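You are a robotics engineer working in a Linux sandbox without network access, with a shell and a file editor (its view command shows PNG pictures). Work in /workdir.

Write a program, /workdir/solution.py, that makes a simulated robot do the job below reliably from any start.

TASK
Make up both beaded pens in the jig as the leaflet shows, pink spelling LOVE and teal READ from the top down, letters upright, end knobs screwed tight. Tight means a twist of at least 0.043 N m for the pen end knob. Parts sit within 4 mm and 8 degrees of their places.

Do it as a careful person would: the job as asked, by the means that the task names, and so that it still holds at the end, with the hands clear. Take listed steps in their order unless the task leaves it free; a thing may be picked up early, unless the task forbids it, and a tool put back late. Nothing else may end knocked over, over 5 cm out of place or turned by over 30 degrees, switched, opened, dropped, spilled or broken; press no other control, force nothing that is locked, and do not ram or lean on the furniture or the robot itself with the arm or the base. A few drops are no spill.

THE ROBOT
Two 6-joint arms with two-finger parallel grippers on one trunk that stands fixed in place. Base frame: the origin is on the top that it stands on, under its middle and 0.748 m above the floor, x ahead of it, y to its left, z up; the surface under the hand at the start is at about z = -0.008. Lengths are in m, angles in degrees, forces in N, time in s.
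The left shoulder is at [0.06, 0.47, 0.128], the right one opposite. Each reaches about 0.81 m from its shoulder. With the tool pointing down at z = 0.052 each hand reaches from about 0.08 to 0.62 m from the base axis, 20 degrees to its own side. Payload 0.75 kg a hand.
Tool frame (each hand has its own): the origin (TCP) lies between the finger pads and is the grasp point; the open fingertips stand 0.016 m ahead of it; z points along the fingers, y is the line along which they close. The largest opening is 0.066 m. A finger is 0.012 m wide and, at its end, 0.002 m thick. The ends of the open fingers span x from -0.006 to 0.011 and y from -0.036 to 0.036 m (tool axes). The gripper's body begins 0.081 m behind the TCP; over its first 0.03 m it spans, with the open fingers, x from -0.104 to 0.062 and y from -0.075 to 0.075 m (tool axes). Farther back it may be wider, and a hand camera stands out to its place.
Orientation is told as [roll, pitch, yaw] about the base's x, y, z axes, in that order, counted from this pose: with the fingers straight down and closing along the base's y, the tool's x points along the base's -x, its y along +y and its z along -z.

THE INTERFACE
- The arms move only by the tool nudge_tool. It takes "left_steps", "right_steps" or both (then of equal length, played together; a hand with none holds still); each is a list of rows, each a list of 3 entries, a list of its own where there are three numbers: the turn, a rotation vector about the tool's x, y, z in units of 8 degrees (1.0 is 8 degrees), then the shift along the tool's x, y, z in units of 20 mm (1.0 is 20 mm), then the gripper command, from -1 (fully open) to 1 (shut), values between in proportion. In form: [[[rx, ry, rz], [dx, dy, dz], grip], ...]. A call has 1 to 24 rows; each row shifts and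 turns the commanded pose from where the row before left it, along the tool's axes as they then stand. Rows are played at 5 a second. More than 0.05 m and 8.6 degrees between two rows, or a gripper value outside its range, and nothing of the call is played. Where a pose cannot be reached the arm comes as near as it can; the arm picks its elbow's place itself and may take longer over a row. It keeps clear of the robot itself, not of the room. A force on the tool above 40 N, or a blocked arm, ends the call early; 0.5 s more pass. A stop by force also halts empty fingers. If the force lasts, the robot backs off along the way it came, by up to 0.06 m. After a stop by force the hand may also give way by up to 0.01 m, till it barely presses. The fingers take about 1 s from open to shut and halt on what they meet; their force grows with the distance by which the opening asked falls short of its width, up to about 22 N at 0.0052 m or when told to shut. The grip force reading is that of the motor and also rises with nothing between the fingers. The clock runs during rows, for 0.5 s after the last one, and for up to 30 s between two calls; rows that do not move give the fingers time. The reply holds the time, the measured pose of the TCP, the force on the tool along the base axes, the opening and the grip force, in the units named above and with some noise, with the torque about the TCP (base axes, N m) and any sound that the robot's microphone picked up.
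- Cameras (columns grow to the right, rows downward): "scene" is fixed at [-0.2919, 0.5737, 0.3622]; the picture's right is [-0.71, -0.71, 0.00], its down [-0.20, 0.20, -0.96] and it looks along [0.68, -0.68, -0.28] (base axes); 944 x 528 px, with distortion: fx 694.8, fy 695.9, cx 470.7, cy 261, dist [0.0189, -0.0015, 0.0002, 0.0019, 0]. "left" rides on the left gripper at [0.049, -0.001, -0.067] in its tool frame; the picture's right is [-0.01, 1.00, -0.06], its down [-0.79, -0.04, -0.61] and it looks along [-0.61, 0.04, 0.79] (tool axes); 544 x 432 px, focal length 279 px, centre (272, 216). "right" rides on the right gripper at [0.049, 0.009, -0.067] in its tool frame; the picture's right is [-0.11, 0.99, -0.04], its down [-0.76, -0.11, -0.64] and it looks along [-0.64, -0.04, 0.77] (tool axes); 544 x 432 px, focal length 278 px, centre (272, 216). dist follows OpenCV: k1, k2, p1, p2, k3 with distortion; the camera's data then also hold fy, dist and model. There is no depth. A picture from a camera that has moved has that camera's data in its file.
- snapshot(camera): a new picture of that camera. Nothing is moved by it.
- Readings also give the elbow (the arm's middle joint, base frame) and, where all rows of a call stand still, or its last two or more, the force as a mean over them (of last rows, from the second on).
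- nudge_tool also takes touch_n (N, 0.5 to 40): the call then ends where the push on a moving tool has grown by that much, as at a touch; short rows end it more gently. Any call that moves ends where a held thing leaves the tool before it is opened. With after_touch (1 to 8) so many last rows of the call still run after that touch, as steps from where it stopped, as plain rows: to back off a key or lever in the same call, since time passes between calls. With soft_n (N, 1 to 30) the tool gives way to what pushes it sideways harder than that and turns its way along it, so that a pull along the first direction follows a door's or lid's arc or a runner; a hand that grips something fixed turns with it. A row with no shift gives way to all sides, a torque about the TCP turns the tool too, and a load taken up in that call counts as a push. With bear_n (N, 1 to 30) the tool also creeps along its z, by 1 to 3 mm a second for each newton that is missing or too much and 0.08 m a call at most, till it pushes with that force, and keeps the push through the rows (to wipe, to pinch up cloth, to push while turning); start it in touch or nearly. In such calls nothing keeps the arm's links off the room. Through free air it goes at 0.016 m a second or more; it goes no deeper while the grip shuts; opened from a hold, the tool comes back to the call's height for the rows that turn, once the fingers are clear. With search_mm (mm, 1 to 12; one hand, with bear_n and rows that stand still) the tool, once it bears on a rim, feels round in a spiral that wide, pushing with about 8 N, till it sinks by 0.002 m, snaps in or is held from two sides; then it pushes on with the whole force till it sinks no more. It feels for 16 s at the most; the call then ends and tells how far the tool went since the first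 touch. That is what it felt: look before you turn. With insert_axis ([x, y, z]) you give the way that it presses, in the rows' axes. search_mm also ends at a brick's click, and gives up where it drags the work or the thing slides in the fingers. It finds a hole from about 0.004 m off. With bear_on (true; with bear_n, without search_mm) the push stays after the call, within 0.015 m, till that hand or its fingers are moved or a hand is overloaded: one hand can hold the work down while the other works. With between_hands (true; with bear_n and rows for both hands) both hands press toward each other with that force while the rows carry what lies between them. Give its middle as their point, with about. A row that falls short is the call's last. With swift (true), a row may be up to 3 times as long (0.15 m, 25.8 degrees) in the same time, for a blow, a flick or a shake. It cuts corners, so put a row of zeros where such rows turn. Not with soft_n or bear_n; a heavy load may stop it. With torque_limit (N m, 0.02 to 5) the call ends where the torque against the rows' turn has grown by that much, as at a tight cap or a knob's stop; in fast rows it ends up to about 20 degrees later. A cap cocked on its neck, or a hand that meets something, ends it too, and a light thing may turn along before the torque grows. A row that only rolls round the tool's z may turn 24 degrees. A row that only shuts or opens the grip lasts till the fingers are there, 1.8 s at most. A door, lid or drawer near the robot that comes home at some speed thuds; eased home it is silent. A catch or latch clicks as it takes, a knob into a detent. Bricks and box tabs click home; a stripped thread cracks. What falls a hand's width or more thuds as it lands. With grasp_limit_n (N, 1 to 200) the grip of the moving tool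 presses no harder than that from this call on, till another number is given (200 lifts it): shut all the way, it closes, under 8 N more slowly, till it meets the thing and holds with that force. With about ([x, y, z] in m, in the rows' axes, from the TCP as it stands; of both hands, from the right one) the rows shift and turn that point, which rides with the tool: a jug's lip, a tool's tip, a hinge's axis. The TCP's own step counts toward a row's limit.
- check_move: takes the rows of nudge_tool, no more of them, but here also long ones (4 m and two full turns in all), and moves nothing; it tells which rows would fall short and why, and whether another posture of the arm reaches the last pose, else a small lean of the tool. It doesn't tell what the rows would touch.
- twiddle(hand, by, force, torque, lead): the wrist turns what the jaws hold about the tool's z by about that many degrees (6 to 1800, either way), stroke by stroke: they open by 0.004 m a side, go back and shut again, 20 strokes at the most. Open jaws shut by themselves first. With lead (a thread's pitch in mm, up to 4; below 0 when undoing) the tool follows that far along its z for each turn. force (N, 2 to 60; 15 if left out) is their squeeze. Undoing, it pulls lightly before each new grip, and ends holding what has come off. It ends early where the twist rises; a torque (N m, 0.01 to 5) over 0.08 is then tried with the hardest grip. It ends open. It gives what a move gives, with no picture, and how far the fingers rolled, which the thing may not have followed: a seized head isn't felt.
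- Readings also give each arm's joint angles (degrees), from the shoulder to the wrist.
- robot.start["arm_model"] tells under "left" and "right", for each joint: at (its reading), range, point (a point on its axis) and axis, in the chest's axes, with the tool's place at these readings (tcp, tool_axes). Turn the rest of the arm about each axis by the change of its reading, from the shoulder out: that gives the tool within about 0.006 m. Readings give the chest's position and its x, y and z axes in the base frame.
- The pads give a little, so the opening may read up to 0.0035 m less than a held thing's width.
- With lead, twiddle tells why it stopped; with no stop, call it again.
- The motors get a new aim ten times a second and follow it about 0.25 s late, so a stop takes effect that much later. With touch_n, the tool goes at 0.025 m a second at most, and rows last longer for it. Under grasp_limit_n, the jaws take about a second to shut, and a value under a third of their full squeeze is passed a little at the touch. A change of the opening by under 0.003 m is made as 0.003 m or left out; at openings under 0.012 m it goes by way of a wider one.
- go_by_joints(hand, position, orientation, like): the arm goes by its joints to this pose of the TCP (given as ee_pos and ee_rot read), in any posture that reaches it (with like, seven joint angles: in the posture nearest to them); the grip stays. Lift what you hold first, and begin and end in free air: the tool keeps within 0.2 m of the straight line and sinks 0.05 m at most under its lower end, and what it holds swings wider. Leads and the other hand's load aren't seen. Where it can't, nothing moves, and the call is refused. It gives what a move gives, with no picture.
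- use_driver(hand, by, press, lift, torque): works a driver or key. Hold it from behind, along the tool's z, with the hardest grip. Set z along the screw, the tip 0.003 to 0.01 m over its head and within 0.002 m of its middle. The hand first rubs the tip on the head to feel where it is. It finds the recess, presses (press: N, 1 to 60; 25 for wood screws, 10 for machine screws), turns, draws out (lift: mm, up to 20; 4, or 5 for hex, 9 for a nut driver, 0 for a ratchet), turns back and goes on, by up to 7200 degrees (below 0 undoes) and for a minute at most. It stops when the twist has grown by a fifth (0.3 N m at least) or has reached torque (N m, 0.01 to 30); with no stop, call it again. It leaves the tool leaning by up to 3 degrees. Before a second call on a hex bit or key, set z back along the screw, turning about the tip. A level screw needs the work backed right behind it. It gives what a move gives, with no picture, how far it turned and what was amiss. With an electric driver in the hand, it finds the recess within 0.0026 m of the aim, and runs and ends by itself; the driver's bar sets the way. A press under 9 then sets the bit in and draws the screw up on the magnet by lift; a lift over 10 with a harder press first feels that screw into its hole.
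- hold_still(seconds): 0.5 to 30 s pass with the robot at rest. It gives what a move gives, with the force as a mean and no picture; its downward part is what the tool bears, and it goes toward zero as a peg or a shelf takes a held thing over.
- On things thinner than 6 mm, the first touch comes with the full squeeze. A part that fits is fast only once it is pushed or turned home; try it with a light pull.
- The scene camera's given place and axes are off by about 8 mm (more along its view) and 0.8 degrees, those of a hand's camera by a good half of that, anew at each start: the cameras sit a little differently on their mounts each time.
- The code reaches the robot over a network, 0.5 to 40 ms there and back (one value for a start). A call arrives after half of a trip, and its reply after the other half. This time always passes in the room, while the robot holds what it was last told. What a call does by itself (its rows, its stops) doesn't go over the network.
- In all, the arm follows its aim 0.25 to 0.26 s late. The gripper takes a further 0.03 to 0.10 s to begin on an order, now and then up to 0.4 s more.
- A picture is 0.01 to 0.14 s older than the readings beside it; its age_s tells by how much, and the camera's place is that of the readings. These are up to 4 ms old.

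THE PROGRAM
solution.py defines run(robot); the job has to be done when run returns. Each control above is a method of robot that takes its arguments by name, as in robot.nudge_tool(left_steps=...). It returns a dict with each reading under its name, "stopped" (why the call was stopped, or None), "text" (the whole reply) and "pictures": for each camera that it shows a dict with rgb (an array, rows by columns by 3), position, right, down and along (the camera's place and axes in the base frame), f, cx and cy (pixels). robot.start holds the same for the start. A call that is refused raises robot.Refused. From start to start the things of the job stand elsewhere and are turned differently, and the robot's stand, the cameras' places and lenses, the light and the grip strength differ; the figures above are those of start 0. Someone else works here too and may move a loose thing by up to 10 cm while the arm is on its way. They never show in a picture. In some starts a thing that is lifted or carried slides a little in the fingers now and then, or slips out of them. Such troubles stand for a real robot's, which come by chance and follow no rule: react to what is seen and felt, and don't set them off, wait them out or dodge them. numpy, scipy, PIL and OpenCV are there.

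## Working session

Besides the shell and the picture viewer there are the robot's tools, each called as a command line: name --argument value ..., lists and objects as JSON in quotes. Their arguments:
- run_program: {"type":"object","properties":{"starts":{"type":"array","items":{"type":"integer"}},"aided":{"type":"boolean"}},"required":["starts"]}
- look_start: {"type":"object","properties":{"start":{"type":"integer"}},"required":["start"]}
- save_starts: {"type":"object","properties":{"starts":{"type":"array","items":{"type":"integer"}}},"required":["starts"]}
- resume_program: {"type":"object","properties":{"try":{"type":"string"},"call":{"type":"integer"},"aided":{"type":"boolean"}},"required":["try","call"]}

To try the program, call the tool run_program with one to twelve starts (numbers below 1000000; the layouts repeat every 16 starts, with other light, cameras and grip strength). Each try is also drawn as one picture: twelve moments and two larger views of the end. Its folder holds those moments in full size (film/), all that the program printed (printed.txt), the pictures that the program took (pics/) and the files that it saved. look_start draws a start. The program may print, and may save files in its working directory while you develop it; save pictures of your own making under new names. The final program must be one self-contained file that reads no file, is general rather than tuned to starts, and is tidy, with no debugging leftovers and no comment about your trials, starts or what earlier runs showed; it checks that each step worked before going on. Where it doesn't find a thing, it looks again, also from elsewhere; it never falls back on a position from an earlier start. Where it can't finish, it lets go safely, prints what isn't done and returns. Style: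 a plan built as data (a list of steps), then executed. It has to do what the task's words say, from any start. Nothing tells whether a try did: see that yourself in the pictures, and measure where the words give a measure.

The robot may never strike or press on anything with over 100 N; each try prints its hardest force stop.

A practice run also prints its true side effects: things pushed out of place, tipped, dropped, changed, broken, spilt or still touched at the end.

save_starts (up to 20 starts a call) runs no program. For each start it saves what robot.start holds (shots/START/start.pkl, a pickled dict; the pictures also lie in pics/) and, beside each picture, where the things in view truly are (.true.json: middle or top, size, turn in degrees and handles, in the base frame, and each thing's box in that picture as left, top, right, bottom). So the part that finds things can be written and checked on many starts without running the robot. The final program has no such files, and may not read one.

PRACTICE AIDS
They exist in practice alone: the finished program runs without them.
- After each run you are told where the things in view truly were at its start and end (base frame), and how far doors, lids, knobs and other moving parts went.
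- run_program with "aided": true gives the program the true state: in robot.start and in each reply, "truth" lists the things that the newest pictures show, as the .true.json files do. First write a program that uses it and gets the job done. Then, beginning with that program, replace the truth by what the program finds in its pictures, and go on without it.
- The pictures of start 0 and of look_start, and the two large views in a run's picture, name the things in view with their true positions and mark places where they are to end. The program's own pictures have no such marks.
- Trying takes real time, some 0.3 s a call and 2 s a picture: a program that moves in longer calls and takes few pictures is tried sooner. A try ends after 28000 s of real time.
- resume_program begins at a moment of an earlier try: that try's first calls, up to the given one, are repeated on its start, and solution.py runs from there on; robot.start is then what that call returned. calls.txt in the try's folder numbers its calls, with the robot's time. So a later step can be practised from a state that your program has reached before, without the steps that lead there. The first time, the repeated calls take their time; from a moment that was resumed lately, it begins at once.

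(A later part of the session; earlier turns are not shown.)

```bash
cd /workdir && ls && wc -l src/* tools/* exp/* && cat src/10_geom.py src/20_shapes.py
```

```text
exp
old
pics
runs
shots
solution.py
src
start0
tools
v
   143 src/10_geom.py
   150 src/20_shapes.py
   181 src/30_vision.py
   219 src/35_parts.py
   174 src/40_arm.py
   104 src/50_calib.py
   169 src/60_bench.py
   123 src/65_table.py
   108 src/70_hands.py
     8 tools/a1.py
    12 tools/a2.py
    12 tools/build.py
    17 tools/c1.py
    39 tools/dbg.py
    50 tools/f1.py
    26 tools/j1.py
    74 tools/j2.py
    39 tools/j3.py
    10 tools/lay.py
    56 tools/lib.py
    14 tools/m.py
    14 tools/recal.py
    10 tools/t1.py
    22 tools/t10.py
    13 tools/t11.py
    13 tools/t12.py
    10 tools/t2.py
    13 tools/t3.py
     9 tools/t4.py
    25 tools/t5.py
    26 tools/t6.py
    15 tools/t7.py
    37 tools/t8.py
     8 tools/t9.py
    17 exp/e1.py
    17 exp/e2.py
    31 exp/e3.py
    17 exp/e4.py
  2025 total
"""Makes up two beaded pens in their jig.

The hand cameras are first set against the fingers and the jig, which tells where the
soft arms truly are. A plan of steps (barrels, beads, knobs) is then carried out; each
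step looks for its part, watches it in the fingers and checks its own result.
"""
import itertools
from dataclasses import dataclass

import cv2
import numpy as np
from numpy.linalg import inv, norm
from scipy.optimize import least_squares
from scipy.spatial.transform import Rotation

MM = 0.001
DEG = np.pi / 180
EX, EY, EZ = np.eye(3)


class Trouble(Exception):
    """Something did not work; the step in hand may be tried again."""


# ---------------------------------------------------------------- geometry

def unit(v):
    return v / np.maximum(norm(v, axis=-1, keepdims=True), 1e-12)


def wrap(angle, period=2 * np.pi):
    return (angle + period / 2) % period - period / 2


def angle_between(a, b):
    return np.arccos(np.clip(unit(a) @ unit(b), -1, 1))


def turn(axis, angle):
    """Pose(s) turned about the coordinate axis 'x', 'y' or 'z'."""
    i, j = {"x": (1, 2), "y": (2, 0), "z": (0, 1)}[axis]
    pose = np.zeros(np.shape(angle) + (4, 4)) + np.eye(4)
    pose[..., i, i] = pose[..., j, j] = np.cos(angle)
    pose[..., j, i] = np.sin(angle)
    pose[..., i, j] = -pose[..., j, i]
    return pose


def shift(offset):
    pose = np.eye(4)
    pose[:3, 3] = offset
    return pose


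def screw(six):
    """Pose from a shift and a rotation vector."""
    pose = shift(six[:3])
    pose[:3, :3] = cv2.Rodrigues(np.array(six[3:6], float))[0]
    return pose


def scaled(factor):
    return np.diag([factor, factor, factor, 1.0])


def carry(pose, points):
    return points @ pose[:3, :3].T + pose[:3, 3]


def rotvec(pose):
    return Rotation.from_matrix(pose[:3, :3]).as_rotvec()


def pose_error(goal, pose):
    """Shift and rotation vector, in base axes, that lead from pose to goal."""
    return np.r_[goal[:3, 3] - pose[:3, 3], rotvec(goal @ inv(pose))]


def frame(origin, z_axis, x_hint):
    pose = shift(origin)
    z_axis = unit(z_axis)
    y_axis = unit(np.cross(z_axis, x_hint))
    pose[:3, :3] = np.c_[np.cross(y_axis, z_axis), y_axis, z_axis]
    return pose


def heading_of(vector):
    return np.arctan2(vector[1], vector[0])


# ---------------------------------------------------------------- the arms' build

SIDE = {"left": 1, "right": -1}
UPPER_ARM = np.array([0.05955, 0, 0.3])
FOREARM = 0.3
WRIST_TO_TCP = 0.1997
JOINT_RANGE = DEG * np.array([[-150, -85, 24, -165, 14, -168], [150, 67, 165, 165, 121, 168]])
TIPS = np.array([0.003, 0, 0.016])     # the middle between the fingertips, tool frame


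def shoulder(hand):
    return np.array([0.06, 0.47 * SIDE[hand], 0.128])


def links(hand, q):
    """Poses of the shoulder, elbow, wrist and TCP for joint angles (..., 6)."""
    q = np.moveaxis(q, -1, 0)
    s = -SIDE[hand]
    upper = shift(shoulder(hand)) @ turn("z", s * q[0]) @ turn("y", q[1])
    elbow = upper @ shift(UPPER_ARM) @ turn("y", q[2])
    wrist = elbow @ shift(FOREARM * EZ) @ turn("z", s * q[3]) @ turn("y", q[4])
    return upper, elbow, wrist, wrist @ turn("z", s * q[5]) @ shift(WRIST_TO_TCP * EZ)


def forward(hand, q):
    return links(hand, q)[3]


def inverse(hand, pose):
    """Joint angles for a TCP pose; beyond reach they are those of a straight elbow."""
    s = -SIDE[hand]
    wrist = pose[:3, 3] - WRIST_TO_TCP * pose[:3, 2] - shoulder(hand)
    upper, crank = norm(UPPER_ARM), np.arctan2(UPPER_ARM[0], UPPER_ARM[2])
    cosine = (wrist @ wrist - upper ** 2 - FOREARM ** 2) / (2 * upper * FOREARM)
    bend = np.arccos(np.clip(cosine, -1, 1))
    dip = (np.arctan2(norm(wrist[:2]), wrist[2])
           - np.arctan2(FOREARM * np.sin(bend), upper + FOREARM * np.cos(bend)))
    rest = (turn("z", heading_of(wrist)) @ turn("y", dip + bend)).T @ pose
    return np.array([s * heading_of(wrist), dip - crank, bend + crank,
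                     s * heading_of(rest[:2, 2]), np.arccos(np.clip(rest[2, 2], -1, 1)),
                     s * np.arctan2(rest[2, 1], -rest[2, 0])])


def joint_room(q):
    """How far the joints stay inside their working range; negative outside it."""
    return min(np.min(q - JOINT_RANGE[0]), np.min(JOINT_RANGE[1] - q))


def hand_pose(tips, heading, lean=0.0):
    """Tool pose with the fingertips at a point, pointing down and leaning toward a heading."""
    return shift(tips) @ turn("z", heading) @ turn("y", np.pi - lean) @ shift(-TIPS)


# ---------------------------------------------------------------- shapes
# Sizes are nominal: the whole set is larger or smaller by one factor, measured on the jig.

SOCKET_Y = {"pink": 42 * MM, "teal": -42 * MM}
SOCKET_TOP = 55.3 * MM
SOCKET_RADIUS = 13.8 * MM
PLATE = MM * np.array([[-41.4, -79.3, 0], [33.0, 79.3, 13.5]])
BEAD_EDGE, BEAD_HOLE = 14.6 * MM, 2.68 * MM
KNOB_RADIUS, KNOB_HEIGHT = 7.55 * MM, 17 * MM
BARREL_RADIUS = 7 * MM
# Along a pen from its barrel's middle: the point, the barrel's end, the collar's, the rod's.
PEN_POINT, BARREL_END, COLLAR_END, ROD_END = MM * np.array([-51, 33, 37.5, 104])
LABEL_X, LABEL_HALF = -30.85 * MM, MM * np.array([6.95, 22.85])


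def rectangle(low, high):
    return np.array([[low[0], low[1]], [high[0], low[1]], [high[0], high[1]], [low[0], high[1]]])


def polygon(radius, corners, centre=(0, 0)):
    angles = np.arange(corners) * 2 * np.pi / corners
    return np.c_[np.cos(angles), np.sin(angles)] * radius + centre


def prism_corners(outline, bottom, top):
    return np.array([[*point, z] for point in outline for z in (bottom, top)])


def sides_of(outline):
    """Start, end and outward normal of each side of an anticlockwise polygon."""
    return [(a, b, unit(np.array([b[1] - a[1], a[0] - b[0], 0])))
            for a, b in zip(outline, np.roll(outline, -1, 0))]


def level_edges(outline, z, faces):
    """Edges round a polygon; faces(normal) gives the normals of the faces that meet there."""
    return [([*a, z], [*b, z], *faces(normal)) for a, b, normal in sides_of(outline)]


def upright_edges(outline, bottom, top):
    sides = sides_of(outline)
    return [([*a, bottom], [*a, top], normal, sides[i - 1][2])
            for i, (a, _, normal) in enumerate(sides)]


class Faceted:
    """A shape of straight edges, each given by its ends and the normals of its two faces."""

    def __init__(self, edges, step, margin=0.0, creases=1.0):
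        rows = []
        for a, b, first, second in np.array(edges, float):
            count = max(1, round(norm(b - a) / step))
            for t in margin + (1 - 2 * margin) * (np.arange(count) + 0.5) / count:
                rows.append([a + t * (b - a), unit(b - a), first, second])
        self.points, self.tangents, self.first, self.second = np.swapaxes(rows, 0, 1)
        self.creases = creases

    def outline(self, eye):
        """Edge points seen from eye: places, tangents, outward (on the rim) and weights."""
        sight = unit(eye - self.points)
        facing = np.c_[(sight * self.first).sum(1), (sight * self.second).sum(1)]
        rim = facing.min(1) < 0
        weight = np.where(rim, 1.0, self.creases) * (facing.max(1) > 0.12)
        return self.points, self.tangents, (self.first + self.second) * rim[:, None], weight


class Convex:
    """A convex shape given by its corners, with edges that may be seen on its faces."""

    def __init__(self, corners, count, markings=None):
        self.corners, self.count, self.markings = corners, count, markings
        self.middle = corners.mean(0)

    def outline(self, eye):
        seen = carry(inv(frame(eye, self.middle - eye, np.array([0.5, 0.7, 0.2]))), self.corners)
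        flat = seen[:, :2] / seen[:, 2:]
        loop = cv2.convexHull(np.float32(1000 * flat), returnPoints=False).ravel()
        loop = np.r_[loop, loop[0]]
        run = np.r_[0, np.cumsum(norm(np.diff(flat[loop], axis=0), axis=1))]
        at = np.interp((np.arange(self.count) + 0.5) / self.count * run[-1], run, range(len(run)))
        first, second = self.corners[loop[at.astype(int)]], self.corners[loop[at.astype(int) + 1]]
        points = first + (second - first) * (at % 1)[:, None]
        outward = unit(np.cross(second - first, points - eye))
        rim = (points, np.cross(outward, unit(points - eye)), outward, np.ones(self.count))
        if self.markings is None:
            return rim
        return tuple(np.concatenate(pair) for pair in zip(rim, self.markings.outline(eye)))


def turned(profile, corners=24):
    """Corners of a shape turned about z from a profile of (radius, height) in mm."""
    return MM * np.vstack([np.c_[polygon(radius, corners), np.full(corners, height)]
                           for radius, height in profile])


def bead_shape(edge=BEAD_EDGE, rounding=0.9 * MM, hole=BEAD_HOLE):
    """A cube with rounded edges and a hole along z, about its middle."""
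    signs = np.array(list(itertools.product((1, -1), repeat=3)))
    corner = edge / 2 + rounding * (unit(np.maximum(signs[:-1], 0)) - 1)
    mouths = [side for up in (1, -1) for side in
              level_edges(polygon(hole, 14), up * edge / 2, lambda n: (up * EZ, up * EZ))]
    return Convex((signs[:, None] * corner).reshape(-1, 3), 48, Faceted(mouths, 1.0))


def finger_shape(side):
    """The edges by which a finger's end stands out in its own camera."""
    near, tip, tip_in, tip_far, far = MM * np.array(
        [[14.3, 14.99, -14], [8.3, 1.73, 16], [8.3, -0.06, 16], [-1.53, -0.06, 16.1],
         [-12.39, 2.97, -14]]) * [1, side, 1]
    toward_camera = unit(np.array([0.55, 0, -0.8]))
    edges = [(a, b, toward_camera + 0.1 * outward, 0.1 * outward - toward_camera)
             for a, b, outward in ((near, tip, EX + side * EY), (tip_in, tip_far, -side * EY),
                                   (tip_far, far, -side * EY))]
    return Faceted(edges, 2 * MM, margin=0.06)


def finger_hulls(width):
    """Convex pieces (corner points, tool frame) that cover both fingers."""
    sections = MM * np.array([
        [[8.4, -0.1, 16], [8.4, 1.8, 16], [-1.6, -0.1, 16.1], [-1.6, 1.8, 16]],
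        [[17.6, 4.5, -30], [17.6, 22.1, -30], [-18.2, 4.5, -30], [-18.2, 22, -30]],
        [[31, 6, -48], [31, 28, -48], [-29, 7, -58], [-29, 28, -58]]])
    return [(np.vstack(sections[i:i + 2]) + width / 2 * EY) * [1, side, 1]
            for side in (1, -1) for i in (0, 1)]


def socket_shape():
    outer = polygon(SOCKET_RADIUS, 6)
    edges = (level_edges(outer, SOCKET_TOP, lambda n: (EZ, n))
             + level_edges(outer, PLATE[1, 2], lambda n: (n, -EZ))
             + upright_edges(outer, PLATE[1, 2], SOCKET_TOP)
             + level_edges(polygon(9.4 * MM, 6), SOCKET_TOP, lambda n: (EZ, EZ)))
    return Faceted(edges, 3 * MM, margin=0.1, creases=0.6)


BEAD = bead_shape()
KNOB = Convex(turned([(7.2, -8.5), (7.55, -8), (7.55, 4), (6.6, 6), (4.2, 7.7), (1.5, 8.5)]), 48)
BARREL = Convex(turned([(5.3, -34), (7, -30), (7, 33)], 6), 90)
ROD = Convex(turned([(1.5, 37.5), (1.5, 103), (0.7, 104)], 16), 60)
FINGERS = {side: finger_shape(side) for side in (1, -1)}
SOCKET = socket_shape()
SOCKET_HULL = prism_corners(polygon(SOCKET_RADIUS, 6), PLATE[1, 2], SOCKET_TOP)
PLATE_HULL = prism_corners(rectangle(*PLATE), *PLATE[:, 2])
PLATE_SHAPE = Faceted(level_edges(rectangle(*PLATE), PLATE[1, 2], lambda n: (EZ, n))
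                      + level_edges(rectangle(*PLATE), 0, lambda n: (n, -EZ)),
                      4 * MM, margin=0.04, creases=0)
LABEL = Faceted(level_edges(rectangle(-LABEL_HALF, LABEL_HALF), PLATE[1, 2],
                            lambda n: (EZ + 0.01 * n, 0.01 * n - EZ)), 3 * MM, margin=0.05)
```

```bash
cd /workdir && cat src/30_vision.py src/35_parts.py
```

```text
# ---------------------------------------------------------------- pictures

# Hue (degrees), its tolerance and the least saturation of each paint, after white balance.
PAINTS = {"pink": (335, 18, 0.22), "teal": (186, 22, 0.2), "red": (355, 15, 0.38),
          "orange": (26, 10, 0.45), "yellow": (50, 12, 0.42), "green": (133, 26, 0.24),
          "blue": (217, 16, 0.33), "purple": (264, 22, 0.24), "gold": (40, 15, 0.5)}


def sample(image, pixels, how=cv2.INTER_LINEAR):
    pixels = pixels.astype(np.float32)
    if pixels.ndim == 2:
        return sample(image, pixels[None], how)[0]
    return cv2.remap(image, pixels[..., 0], pixels[..., 1], how)


class View:
    """A hand camera's picture with the posture that it was taken in."""

    def __init__(self, picture, arm):
        self.arm, self.q, self.width = arm, arm.q.copy(), arm.width
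        self.focal = picture["f"]
        self.centre = np.array([picture["cx"], picture["cy"]]) - 0.5
        self.rgb = cv2.GaussianBlur(np.asarray(picture["rgb"], np.float32), (0, 0), 0.6)
        self.slopes = [cv2.Scharr(self.rgb, -1, *order) / 32 for order in ((1, 0), (0, 1))]
        self.tints = {}

    @property
    def pose(self):
        return self.arm.pose_at(self.q) @ self.arm.mount

    def project(self, points):
        """Pixels of points given in the camera's frame."""
        return points[..., :2] / np.maximum(points[..., 2:], 2 * MM) * self.focal + self.centre

    def pixels(self, points):
        return self.project(carry(inv(self.pose), points))

    def on_level(self, pixels, z):
        """Where the rays through these pixels meet a level plane."""
        pose = self.pose
        flat = (np.asarray(pixels, float) - self.centre) / self.focal
        rays = np.concatenate([flat, np.ones_like(flat[..., :1])], -1) @ pose[:3, :3].T
        return pose[:3, 3] + rays * (z - pose[2, 3]) / np.minimum(rays[..., 2:], -1e-3)

    def covered(self, hulls, margin=2):
        """Mask of what convex bodies (corner points, camera frame) cover."""
        mask = np.zeros(self.rgb.shape[:2], np.uint8)
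        for corners in hulls:
            if corners[:, 2].min() > 0:
                hull = cv2.convexHull(np.int32(np.round(self.project(corners))))
                cv2.fillConvexPoly(mask, hull, 1)
        return cv2.dilate(mask, np.ones((2 * margin + 1,) * 2, np.uint8)) > 0

    def clear(self, hulls=(), margin=2):
        """Mask of what neither the own fingers nor these bodies (base frame) hide."""
        own = [carry(inv(self.arm.mount), hull) for hull in finger_hulls(self.width)]
        to_camera = inv(self.pose)
        mask = ~self.covered(own + [carry(to_camera, hull) for hull in hulls], margin)
        mask[:2] = mask[-2:] = mask[:, :2] = mask[:, -2:] = False
        return mask.astype(np.float32)

    def hsv(self):
        return cv2.cvtColor(self.rgb * np.float32(self.arm.balance / 255), cv2.COLOR_RGB2HSV)

    def tint(self, paint):
        """How much each pixel looks like that paint, from 0 to 1."""
        if paint not in self.tints:
            hue, saturation, value = cv2.split(self.hsv())
            if paint == "black":
                like = np.clip(1.5 - 1.5 * value / np.percentile(value, 70), 0, 1)
            elif paint in ("ink", "pit"):
                light = value if paint == "ink" else value * saturation
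                ground = cv2.morphologyEx(light, cv2.MORPH_CLOSE, np.ones((15, 15)))
                like = np.clip(1.5 - 1.5 * light / (ground + 1e-3), 0, 1)
            elif paint == "white":
                like = (np.clip((0.4 - saturation) / 0.12, 0, 1)
                        * np.clip(5 * value / np.percentile(value, 70) - 1.7, 0, 1))
            else:
                middle, tolerance, least = PAINTS[paint]
                like = (np.clip(2 - 1.5 * abs(wrap(hue - middle, 360)) / tolerance, 0, 1)
                        * np.clip(0.5 + (saturation - least) / 0.16, 0, 1) * (value > 0.1))
            self.tints[paint] = like.astype(np.float32)
        return self.tints[paint]


def patches(mask, least):
    """Pixel lists (column, row) of the connected patches of a mask."""
    count, labels, stats, _ = cv2.connectedComponentsWithStats(mask.astype(np.uint8))
    return [np.argwhere(labels == i)[:, ::-1] for i in range(1, count)
            if stats[i, cv2.CC_STAT_AREA] >= least]


# ---------------------------------------------------------------- fitting shapes to pictures

@dataclass
class Sight:
    """A shape in a picture, with the mask of where it can be seen and its paint."""
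    view: View
    shape: object
    clear: np.ndarray
    paint: str = None

    def match(self, pose, reach):
        """Seeks the picture's edges within reach (pixels) across the shape's edges."""
        view = self.view
        points, tangents, outward, weight = self.shape.outline(inv(pose)[:3, 3])
        pixels = view.project(carry(pose, points))
        seen = (weight > 0) & (sample(self.clear, pixels) > 0.99)
        if not seen.any():
            return None
        points, pixels, outward, weight = points[seen], pixels[seen], outward[seen], weight[seen]
        along = view.project(carry(pose, points + 1e-4 * tangents[seen])) - pixels
        across = unit(along[:, ::-1] * [1, -1])
        out = view.project(carry(pose, points + 1e-4 * unit(outward))) - pixels
        across *= np.where((across * out).sum(1) < 0, -1, 1)[:, None]

        offsets = np.arange(-reach - 0.5, reach + 0.6, 0.5)
        probes = pixels[:, None] + across[:, None] * offsets[:, None]
        slope = sum(sample(image, probes, cv2.INTER_CUBIC) * across[:, None, i:i + 1]
                    for i, image in enumerate(view.slopes))
        strength = norm(slope, axis=-1)
        before, here, after = strength[:, :-2], strength[:, 1:-1], strength[:, 2:]
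        probes = probes[:, 1:-1]
        peak = (here > before) & (here >= after) & (sample(self.clear, probes) > 0.5)
        bend = np.minimum(before - 2 * here + after, -1e-6)
        gaps = np.where(peak, offsets[1:-1] + 0.25 * (before - after) / bend, 0)
        score = peak * np.sqrt(here) * np.exp(-(gaps / reach) ** 2)
        if self.paint:
            tint, step = view.tint(self.paint), 1.5 * across[:, None]
            fall = sample(tint, probes - step) - sample(tint, probes + step)
            score *= np.where(outward.any(1)[:, None], np.clip(0.25 + fall, 0.05, 1), 1)
        best = np.arange(len(points)), score.argmax(1)
        trust = np.clip((here[best] * peak[best] - 2.5) / 6, 0, 1)
        return points, across, gaps[best], weight, trust


@dataclass
class Fit:
    x: np.ndarray
    spread: np.ndarray      # standard deviation of each number of x
    found: np.ndarray       # for each sight, how many edge points lie on an edge of the picture
    sought: np.ndarray      # and how many were looked for

    def share(self, sights=slice(None)):
        return np.sum(self.found[sights]) / max(np.sum(self.sought[sights]), 6)


def fit_shapes(sights, poses, guess, sigma, reaches, prior=None):
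    """Finds the numbers x at which each sight's shape, at poses(x), lies on its picture.

    poses(x) lists the shapes' poses in their cameras' frames. x starts at guess and is
    held to prior within about sigma; reaches are the search widths of the rounds.
    """
    x = np.array(guess, float)
    prior = x.copy() if prior is None else prior
    sigma = np.asarray(sigma, float)
    found, sought = np.zeros((2, len(sights)))
    for reach in reaches:
        base = np.array(poses(x))
        change = np.array([poses(x + step) for step in np.diag(1e-3 * sigma)]) - base
        normal, pull = np.eye(len(x)), (prior - x) / sigma
        for i, sight in enumerate(sights):
            matched = sight.match(base[i], reach)
            if matched is None:
                found[i] = sought[i] = 0
                continue
            points, across, gaps, weight, trust = matched
            seen = carry(base[i], points)
            lever = np.c_[across, -(across * seen[:, :2]).sum(1) / seen[:, 2]]
            lever *= 1e3 * sight.view.focal / seen[:, 2:]
            outer = lever[:, :, None] * np.c_[points, np.ones(len(points))][:, None]
            jacobian = outer.reshape(-1, 12) @ change[:, i, :3].reshape(-1, 12).T
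            noise = 0.25 * reach
            firm = weight * trust / (1 + (gaps / noise) ** 2) / (1.5 * noise) ** 2
            normal += jacobian.T @ (jacobian * firm[:, None])
            pull += jacobian.T @ (firm * gaps)
            found[i], sought[i] = weight @ (trust * np.exp(-gaps ** 2)), weight.sum()
        x += sigma * np.linalg.solve(normal, pull)
    return Fit(x, sigma * np.sqrt(np.diag(inv(normal))), found, sought)


# ---------------------------------------------------------------- recognising the parts

LETTERS = "LOVERAD"
GLYPHS = """
.#####.... ...####... .####.#### .########. .#######.. ..#####... .######...
.#####.... ..######.. .####.#### .########. .########. ..#####... .#######..
..###..... .###..###. .###...##. ..###..##. ..###.###. ...####... ..###.###.
..###..... .###..###. ..###.###. ..###..... ..###.###. ...#.###.. ..##..###.
..###..... .###..###. ..###.##.. ..#####... ..######.. ..##.###.. ..##..###.
..###..##. .###..###. ..###.##.. ..#####... ..######.. ..######.. ..##..###.
..###..##. .###..###. ...#####.. ..###..... ..###.##.. ..#######. ..##..###.
..###..##. .###..###. ...####... ..###..##. ..###.###. .##...###. ..###.###.
.########. ..######.. ...####... .########. .####.###. ####.##### .#######..
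.########. ...####... ....##.... .########. .####.###. ####.##### .######...
"""


@dataclass(frozen=True)
class Kind:
    form: str
    paint: str
    letter: str = ""

    def __str__(self):
        return " ".join(filter(None, (self.paint, self.letter, self.form)))

    @property
    def shape(self):
        return {"bead": BEAD, "knob": KNOB, "barrel": BARREL}[self.form]

    def prints(self):
        """What is not in the part's paint: square pictures, each with the frame of its face."""
        hole = cv2.circle(np.zeros((31, 31), np.float32), (15, 15), 5, 1.0, -1)
        if self.form != "bead":
            return [(hole, frame(-KNOB_HEIGHT / 2 * EZ, -EZ, EX))] * (self.form == "knob")
        glyph = [[sign == "#" for sign in row.split()[LETTERS.index(self.letter)]]
                 for row in GLYPHS.strip().splitlines()]
        letter = np.pad(np.kron(np.float32(glyph), np.ones((2, 2), np.float32)), 5)
        return ([(hole, frame(BEAD_EDGE / 2 * n, n, EX)) for n in (EZ, -EZ)]
                + [(letter, frame(BEAD_EDGE / 2 * n, n, np.cross(EZ, n)))
                   for n in (EX, EY, -EX, -EY)])


def sketch(view, kind, pose):
    """How a part would look: the corner of its window, its silhouette and its print there."""
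    seen = inv(view.pose) @ pose
    pixels = view.project(carry(seen, kind.shape.corners))
    border = 3 + int(0.1 * np.ptp(pixels, axis=0).min())
    corner = np.floor(pixels.min(0)).astype(int) - border
    size = np.minimum(np.ceil(pixels.max(0)).astype(int) + border + 1 - corner, 500)
    body = np.zeros(size[::-1], np.uint8)
    cv2.fillConvexPoly(body, cv2.convexHull(np.int32(16 * (pixels - corner))), 255, cv2.LINE_AA, 4)
    ink = np.zeros(size[::-1], np.float32)
    square = rectangle((-0.5, -0.5), (0.5, 0.5))
    for picture, face in kind.prints():
        face = seen @ face
        if unit(face[:3, 2]) @ unit(face[:3, 3]) < -0.15:
            quad = view.project(carry(face, BEAD_EDGE * np.c_[square, np.zeros(4)])) - corner
            warp = cv2.getPerspectiveTransform(
                np.float32((square * [1, -1] + 0.5) * len(picture) - 0.5), np.float32(quad))
            ink += cv2.warpPerspective(picture, warp, tuple(size))
    return corner, np.float32(body / 255), cv2.GaussianBlur(ink, (0, 0), 0.8)


def window(image, corner, size):
    return cv2.warpAffine(image, np.c_[np.eye(2), -corner], tuple(size), flags=cv2.INTER_NEAREST)


def correlation(seen, shown, expected, region):
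    """Correlation of a pattern with what a picture shows of its region, for every shift."""
    def total(picture, pattern):
        return cv2.matchTemplate(shown * picture, region * pattern, cv2.TM_CCORR)

    area = np.maximum(total(1, 1), 1)
    mean_seen, mean_expected = total(seen, 1) / area, total(1, expected) / area
    together = total(seen, expected) / area - mean_seen * mean_expected
    spread = (np.maximum(total(seen ** 2, 1) / area - mean_seen ** 2, 0.015)
              * np.maximum(total(1, expected ** 2) / area - mean_expected ** 2, 0.025))
    return together / np.sqrt(spread) * np.minimum(1, 2 * area / (region.sum() + 1))


def likeness(view, kind, pose, clear, reach=0):
    """How well the picture agrees with a part shifted by up to reach pixels, and that shift."""
    corner, body, ink = sketch(view, kind, pose)
    images = clear, view.tint(kind.paint), view.tint("ink" if kind.paint == "white" else "pit")
    shown, paint, marks = (window(image, corner - reach, np.add(body.shape[::-1], 2 * reach))
                           for image in images)
    rim = 5 + 2 * (min(body.shape) // 14)
    scores = []
    if kind.paint != "white":
        scores.append(correlation(paint, shown, body - 0.6 * ink,
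                                  cv2.dilate(body, np.ones((rim, rim)))))
    if kind.form == "bead":
        scores.append(correlation(marks, shown, ink, cv2.erode(body, np.ones((3, 3)))))
    _, best, _, place = cv2.minMaxLoc(np.mean(scores, 0))
    return best, np.array(place) - reach


def match_part(view, kind, poses, clear, within, level=True):
    """The best of some poses of a part, each moved by up to a distance, and its likeness.

    A part is moved on its level, or else at its distance from the camera.
    """
    camera, results = view.pose, []
    for pose in poses:
        seen = carry(inv(camera), pose[:3, 3])
        if seen[2] < 0.03 or abs(seen[:2]).max() > 1.2 * seen[2]:
            continue
        score, step = likeness(view, kind, pose, clear, int(within * view.focal / seen[2]) + 1)
        moved = pose.copy()
        moved[:3, 3] = (view.on_level(view.project(seen) + step, pose[2, 3]) if level else
                        carry(camera, seen + np.r_[step * seen[2] / view.focal, 0]))
        results.append((score, moved))
    return max(results, key=lambda result: result[0], default=(0.0, poses[0]))


def fit_pose(sights, pose, sigma, axes=np.eye(4), reaches=(4, 3, 2, 2), prior=None):
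    """Sets shapes that share a pose onto their edges, starting from that pose.

    sigma tells how far it may shift (mm) from prior along these axes and turn (degrees).
    """
    cameras = [inv(sight.view.pose) for sight in sights]
    pivot = frame(pose[:3, 3], axes[:3, 2], axes[:3, 0])
    rest = inv(pivot) @ pose
    offset = np.zeros(3) if prior is None else carry(inv(pivot), prior[:3, 3])
    fit = fit_shapes(sights, lambda x: [camera @ pivot @ screw(x) @ rest for camera in cameras],
                     np.zeros(6), np.repeat([MM, DEG], 3) * sigma, reaches, np.r_[offset, 0, 0, 0])
    return pivot @ screw(fit.x) @ rest, fit


def sight_of(view, kind, clear):
    return Sight(view, kind.shape, clear, None if kind.paint == "white" else kind.paint)


def lying(kind, place, heading, tilt, level, size):
    """The pose of a part that rests on a level with its axis tilted toward a heading."""
    pose = turn("z", heading) @ turn("y", tilt) @ turn("z", 90 * DEG) @ scaled(size)
    return shift([*place[:2], level - carry(pose, kind.shape.corners)[:, 2].min()]) @ pose


def tilt_of(pose):
    return angle_between(pose[:3, 2], EZ)


def on_side(pose):
    return 45 * DEG < tilt_of(pose) < 135 * DEG


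def ways_to_lie(kind, place, level, size, tilts=(0, 90, 180), step=15):
    for tilt in tilts:
        for heading in range(0, 360 if tilt == 90 else 90 if kind.form == "bead" else 1, step):
            yield lying(kind, place, heading * DEG, tilt * DEG, level, size)


def fitting_colours(view, kind, pose, clear):
    """From 0 to 1: whether a part's plain surface shows its paint, with bare table round it."""
    corner, body, ink = sketch(view, kind, pose)

    def share(paint, region):
        region = region * window(clear, corner, body.shape[::-1]) > 0.8
        return (window(view.tint(paint), corner, body.shape[::-1])[region].sum() + 2) / (region.sum() + 2)

    return (min(1, share(kind.paint, cv2.erode(body - ink, np.ones((2, 2)))) / 0.6)
            * min(1, 0.7 + 0.5 * share("white", 1 - cv2.dilate(body, np.ones((5, 5))))))


def judge(view, kind, poses, clear, within):
    """The best of some poses of a part on the table, with a mark from 0 to 1."""
    score, pose = match_part(view, kind, poses, clear, within)
    return score and score * fitting_colours(view, kind, pose, clear), pose


def glimpses(view, kind, clear, level, size, tilts):
    """Likeness and rough pose of what may be parts of a kind in a view of the table."""
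    mask = np.uint8(view.tint("ink" if kind.paint == "white" else kind.paint) * clear > 0.45)
    mask = cv2.morphologyEx(mask, cv2.MORPH_CLOSE, np.ones((5, 5), np.uint8))
    for patch in patches(mask, 10):
        points = view.on_level(patch, level + 8 * MM)
        middle = points.mean(0)
        breadth = np.sqrt(len(patch)) * carry(inv(view.pose), middle)[2] / view.focal
        if not (-0.02 < middle[0] < 0.64 and abs(middle[1]) < 0.66
                and norm(middle - view.pose[:3, 3]) < 0.42
                and breadth > (3 if kind.paint == "white" else 8) * MM):
            continue
        if kind.form == "barrel":
            along = np.linalg.svd(points - middle, full_matrices=False)[2][0]
            poses = [lying(kind, middle, heading_of(along), 90 * DEG, level + 10 * MM, size)]
        elif breadth < 30 * MM:
            poses = list(ways_to_lie(kind, middle, level, size, tilts, 30))
        else:
            continue
        score, pose = judge(view, kind, poses, clear, 7 * MM)
        if score > 0.45:
            yield score, pose


def showing(scenes, kind, pose):
    """The scenes that have a good view of a part at this pose."""
    return [(view, clear) for view, clear in scenes
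            if sample(clear, view.pixels(carry(pose, kind.shape.corners))).mean() > 0.7
            and norm(pose[:3, 3] - view.pose[:3, 3]) < 0.42]


def sightings(scenes, kind, level, size, tilts=(0,)):
    """Marks and poses, best first, of what looks like a kind of part in all views that show it.

    Each scene is a view with the mask of where the table is seen in it.
    """
    guesses = [guess for view, clear in scenes
               for guess in glimpses(view, kind, clear, level, size, tilts)]
    results = []
    for _, pose in sorted(guesses, key=lambda guess: -guess[0]):
        if all(norm(pose[:3, 3] - other[:3, 3]) > 12 * MM for _, other in results):
            marks = [judge(view, kind, [pose], clear, 3 * MM)[0]
                     for view, clear in showing(scenes, kind, pose)]
            results.append((np.mean(marks) if marks else 0.4, pose))
    return sorted(results, key=lambda result: -result[0])
```

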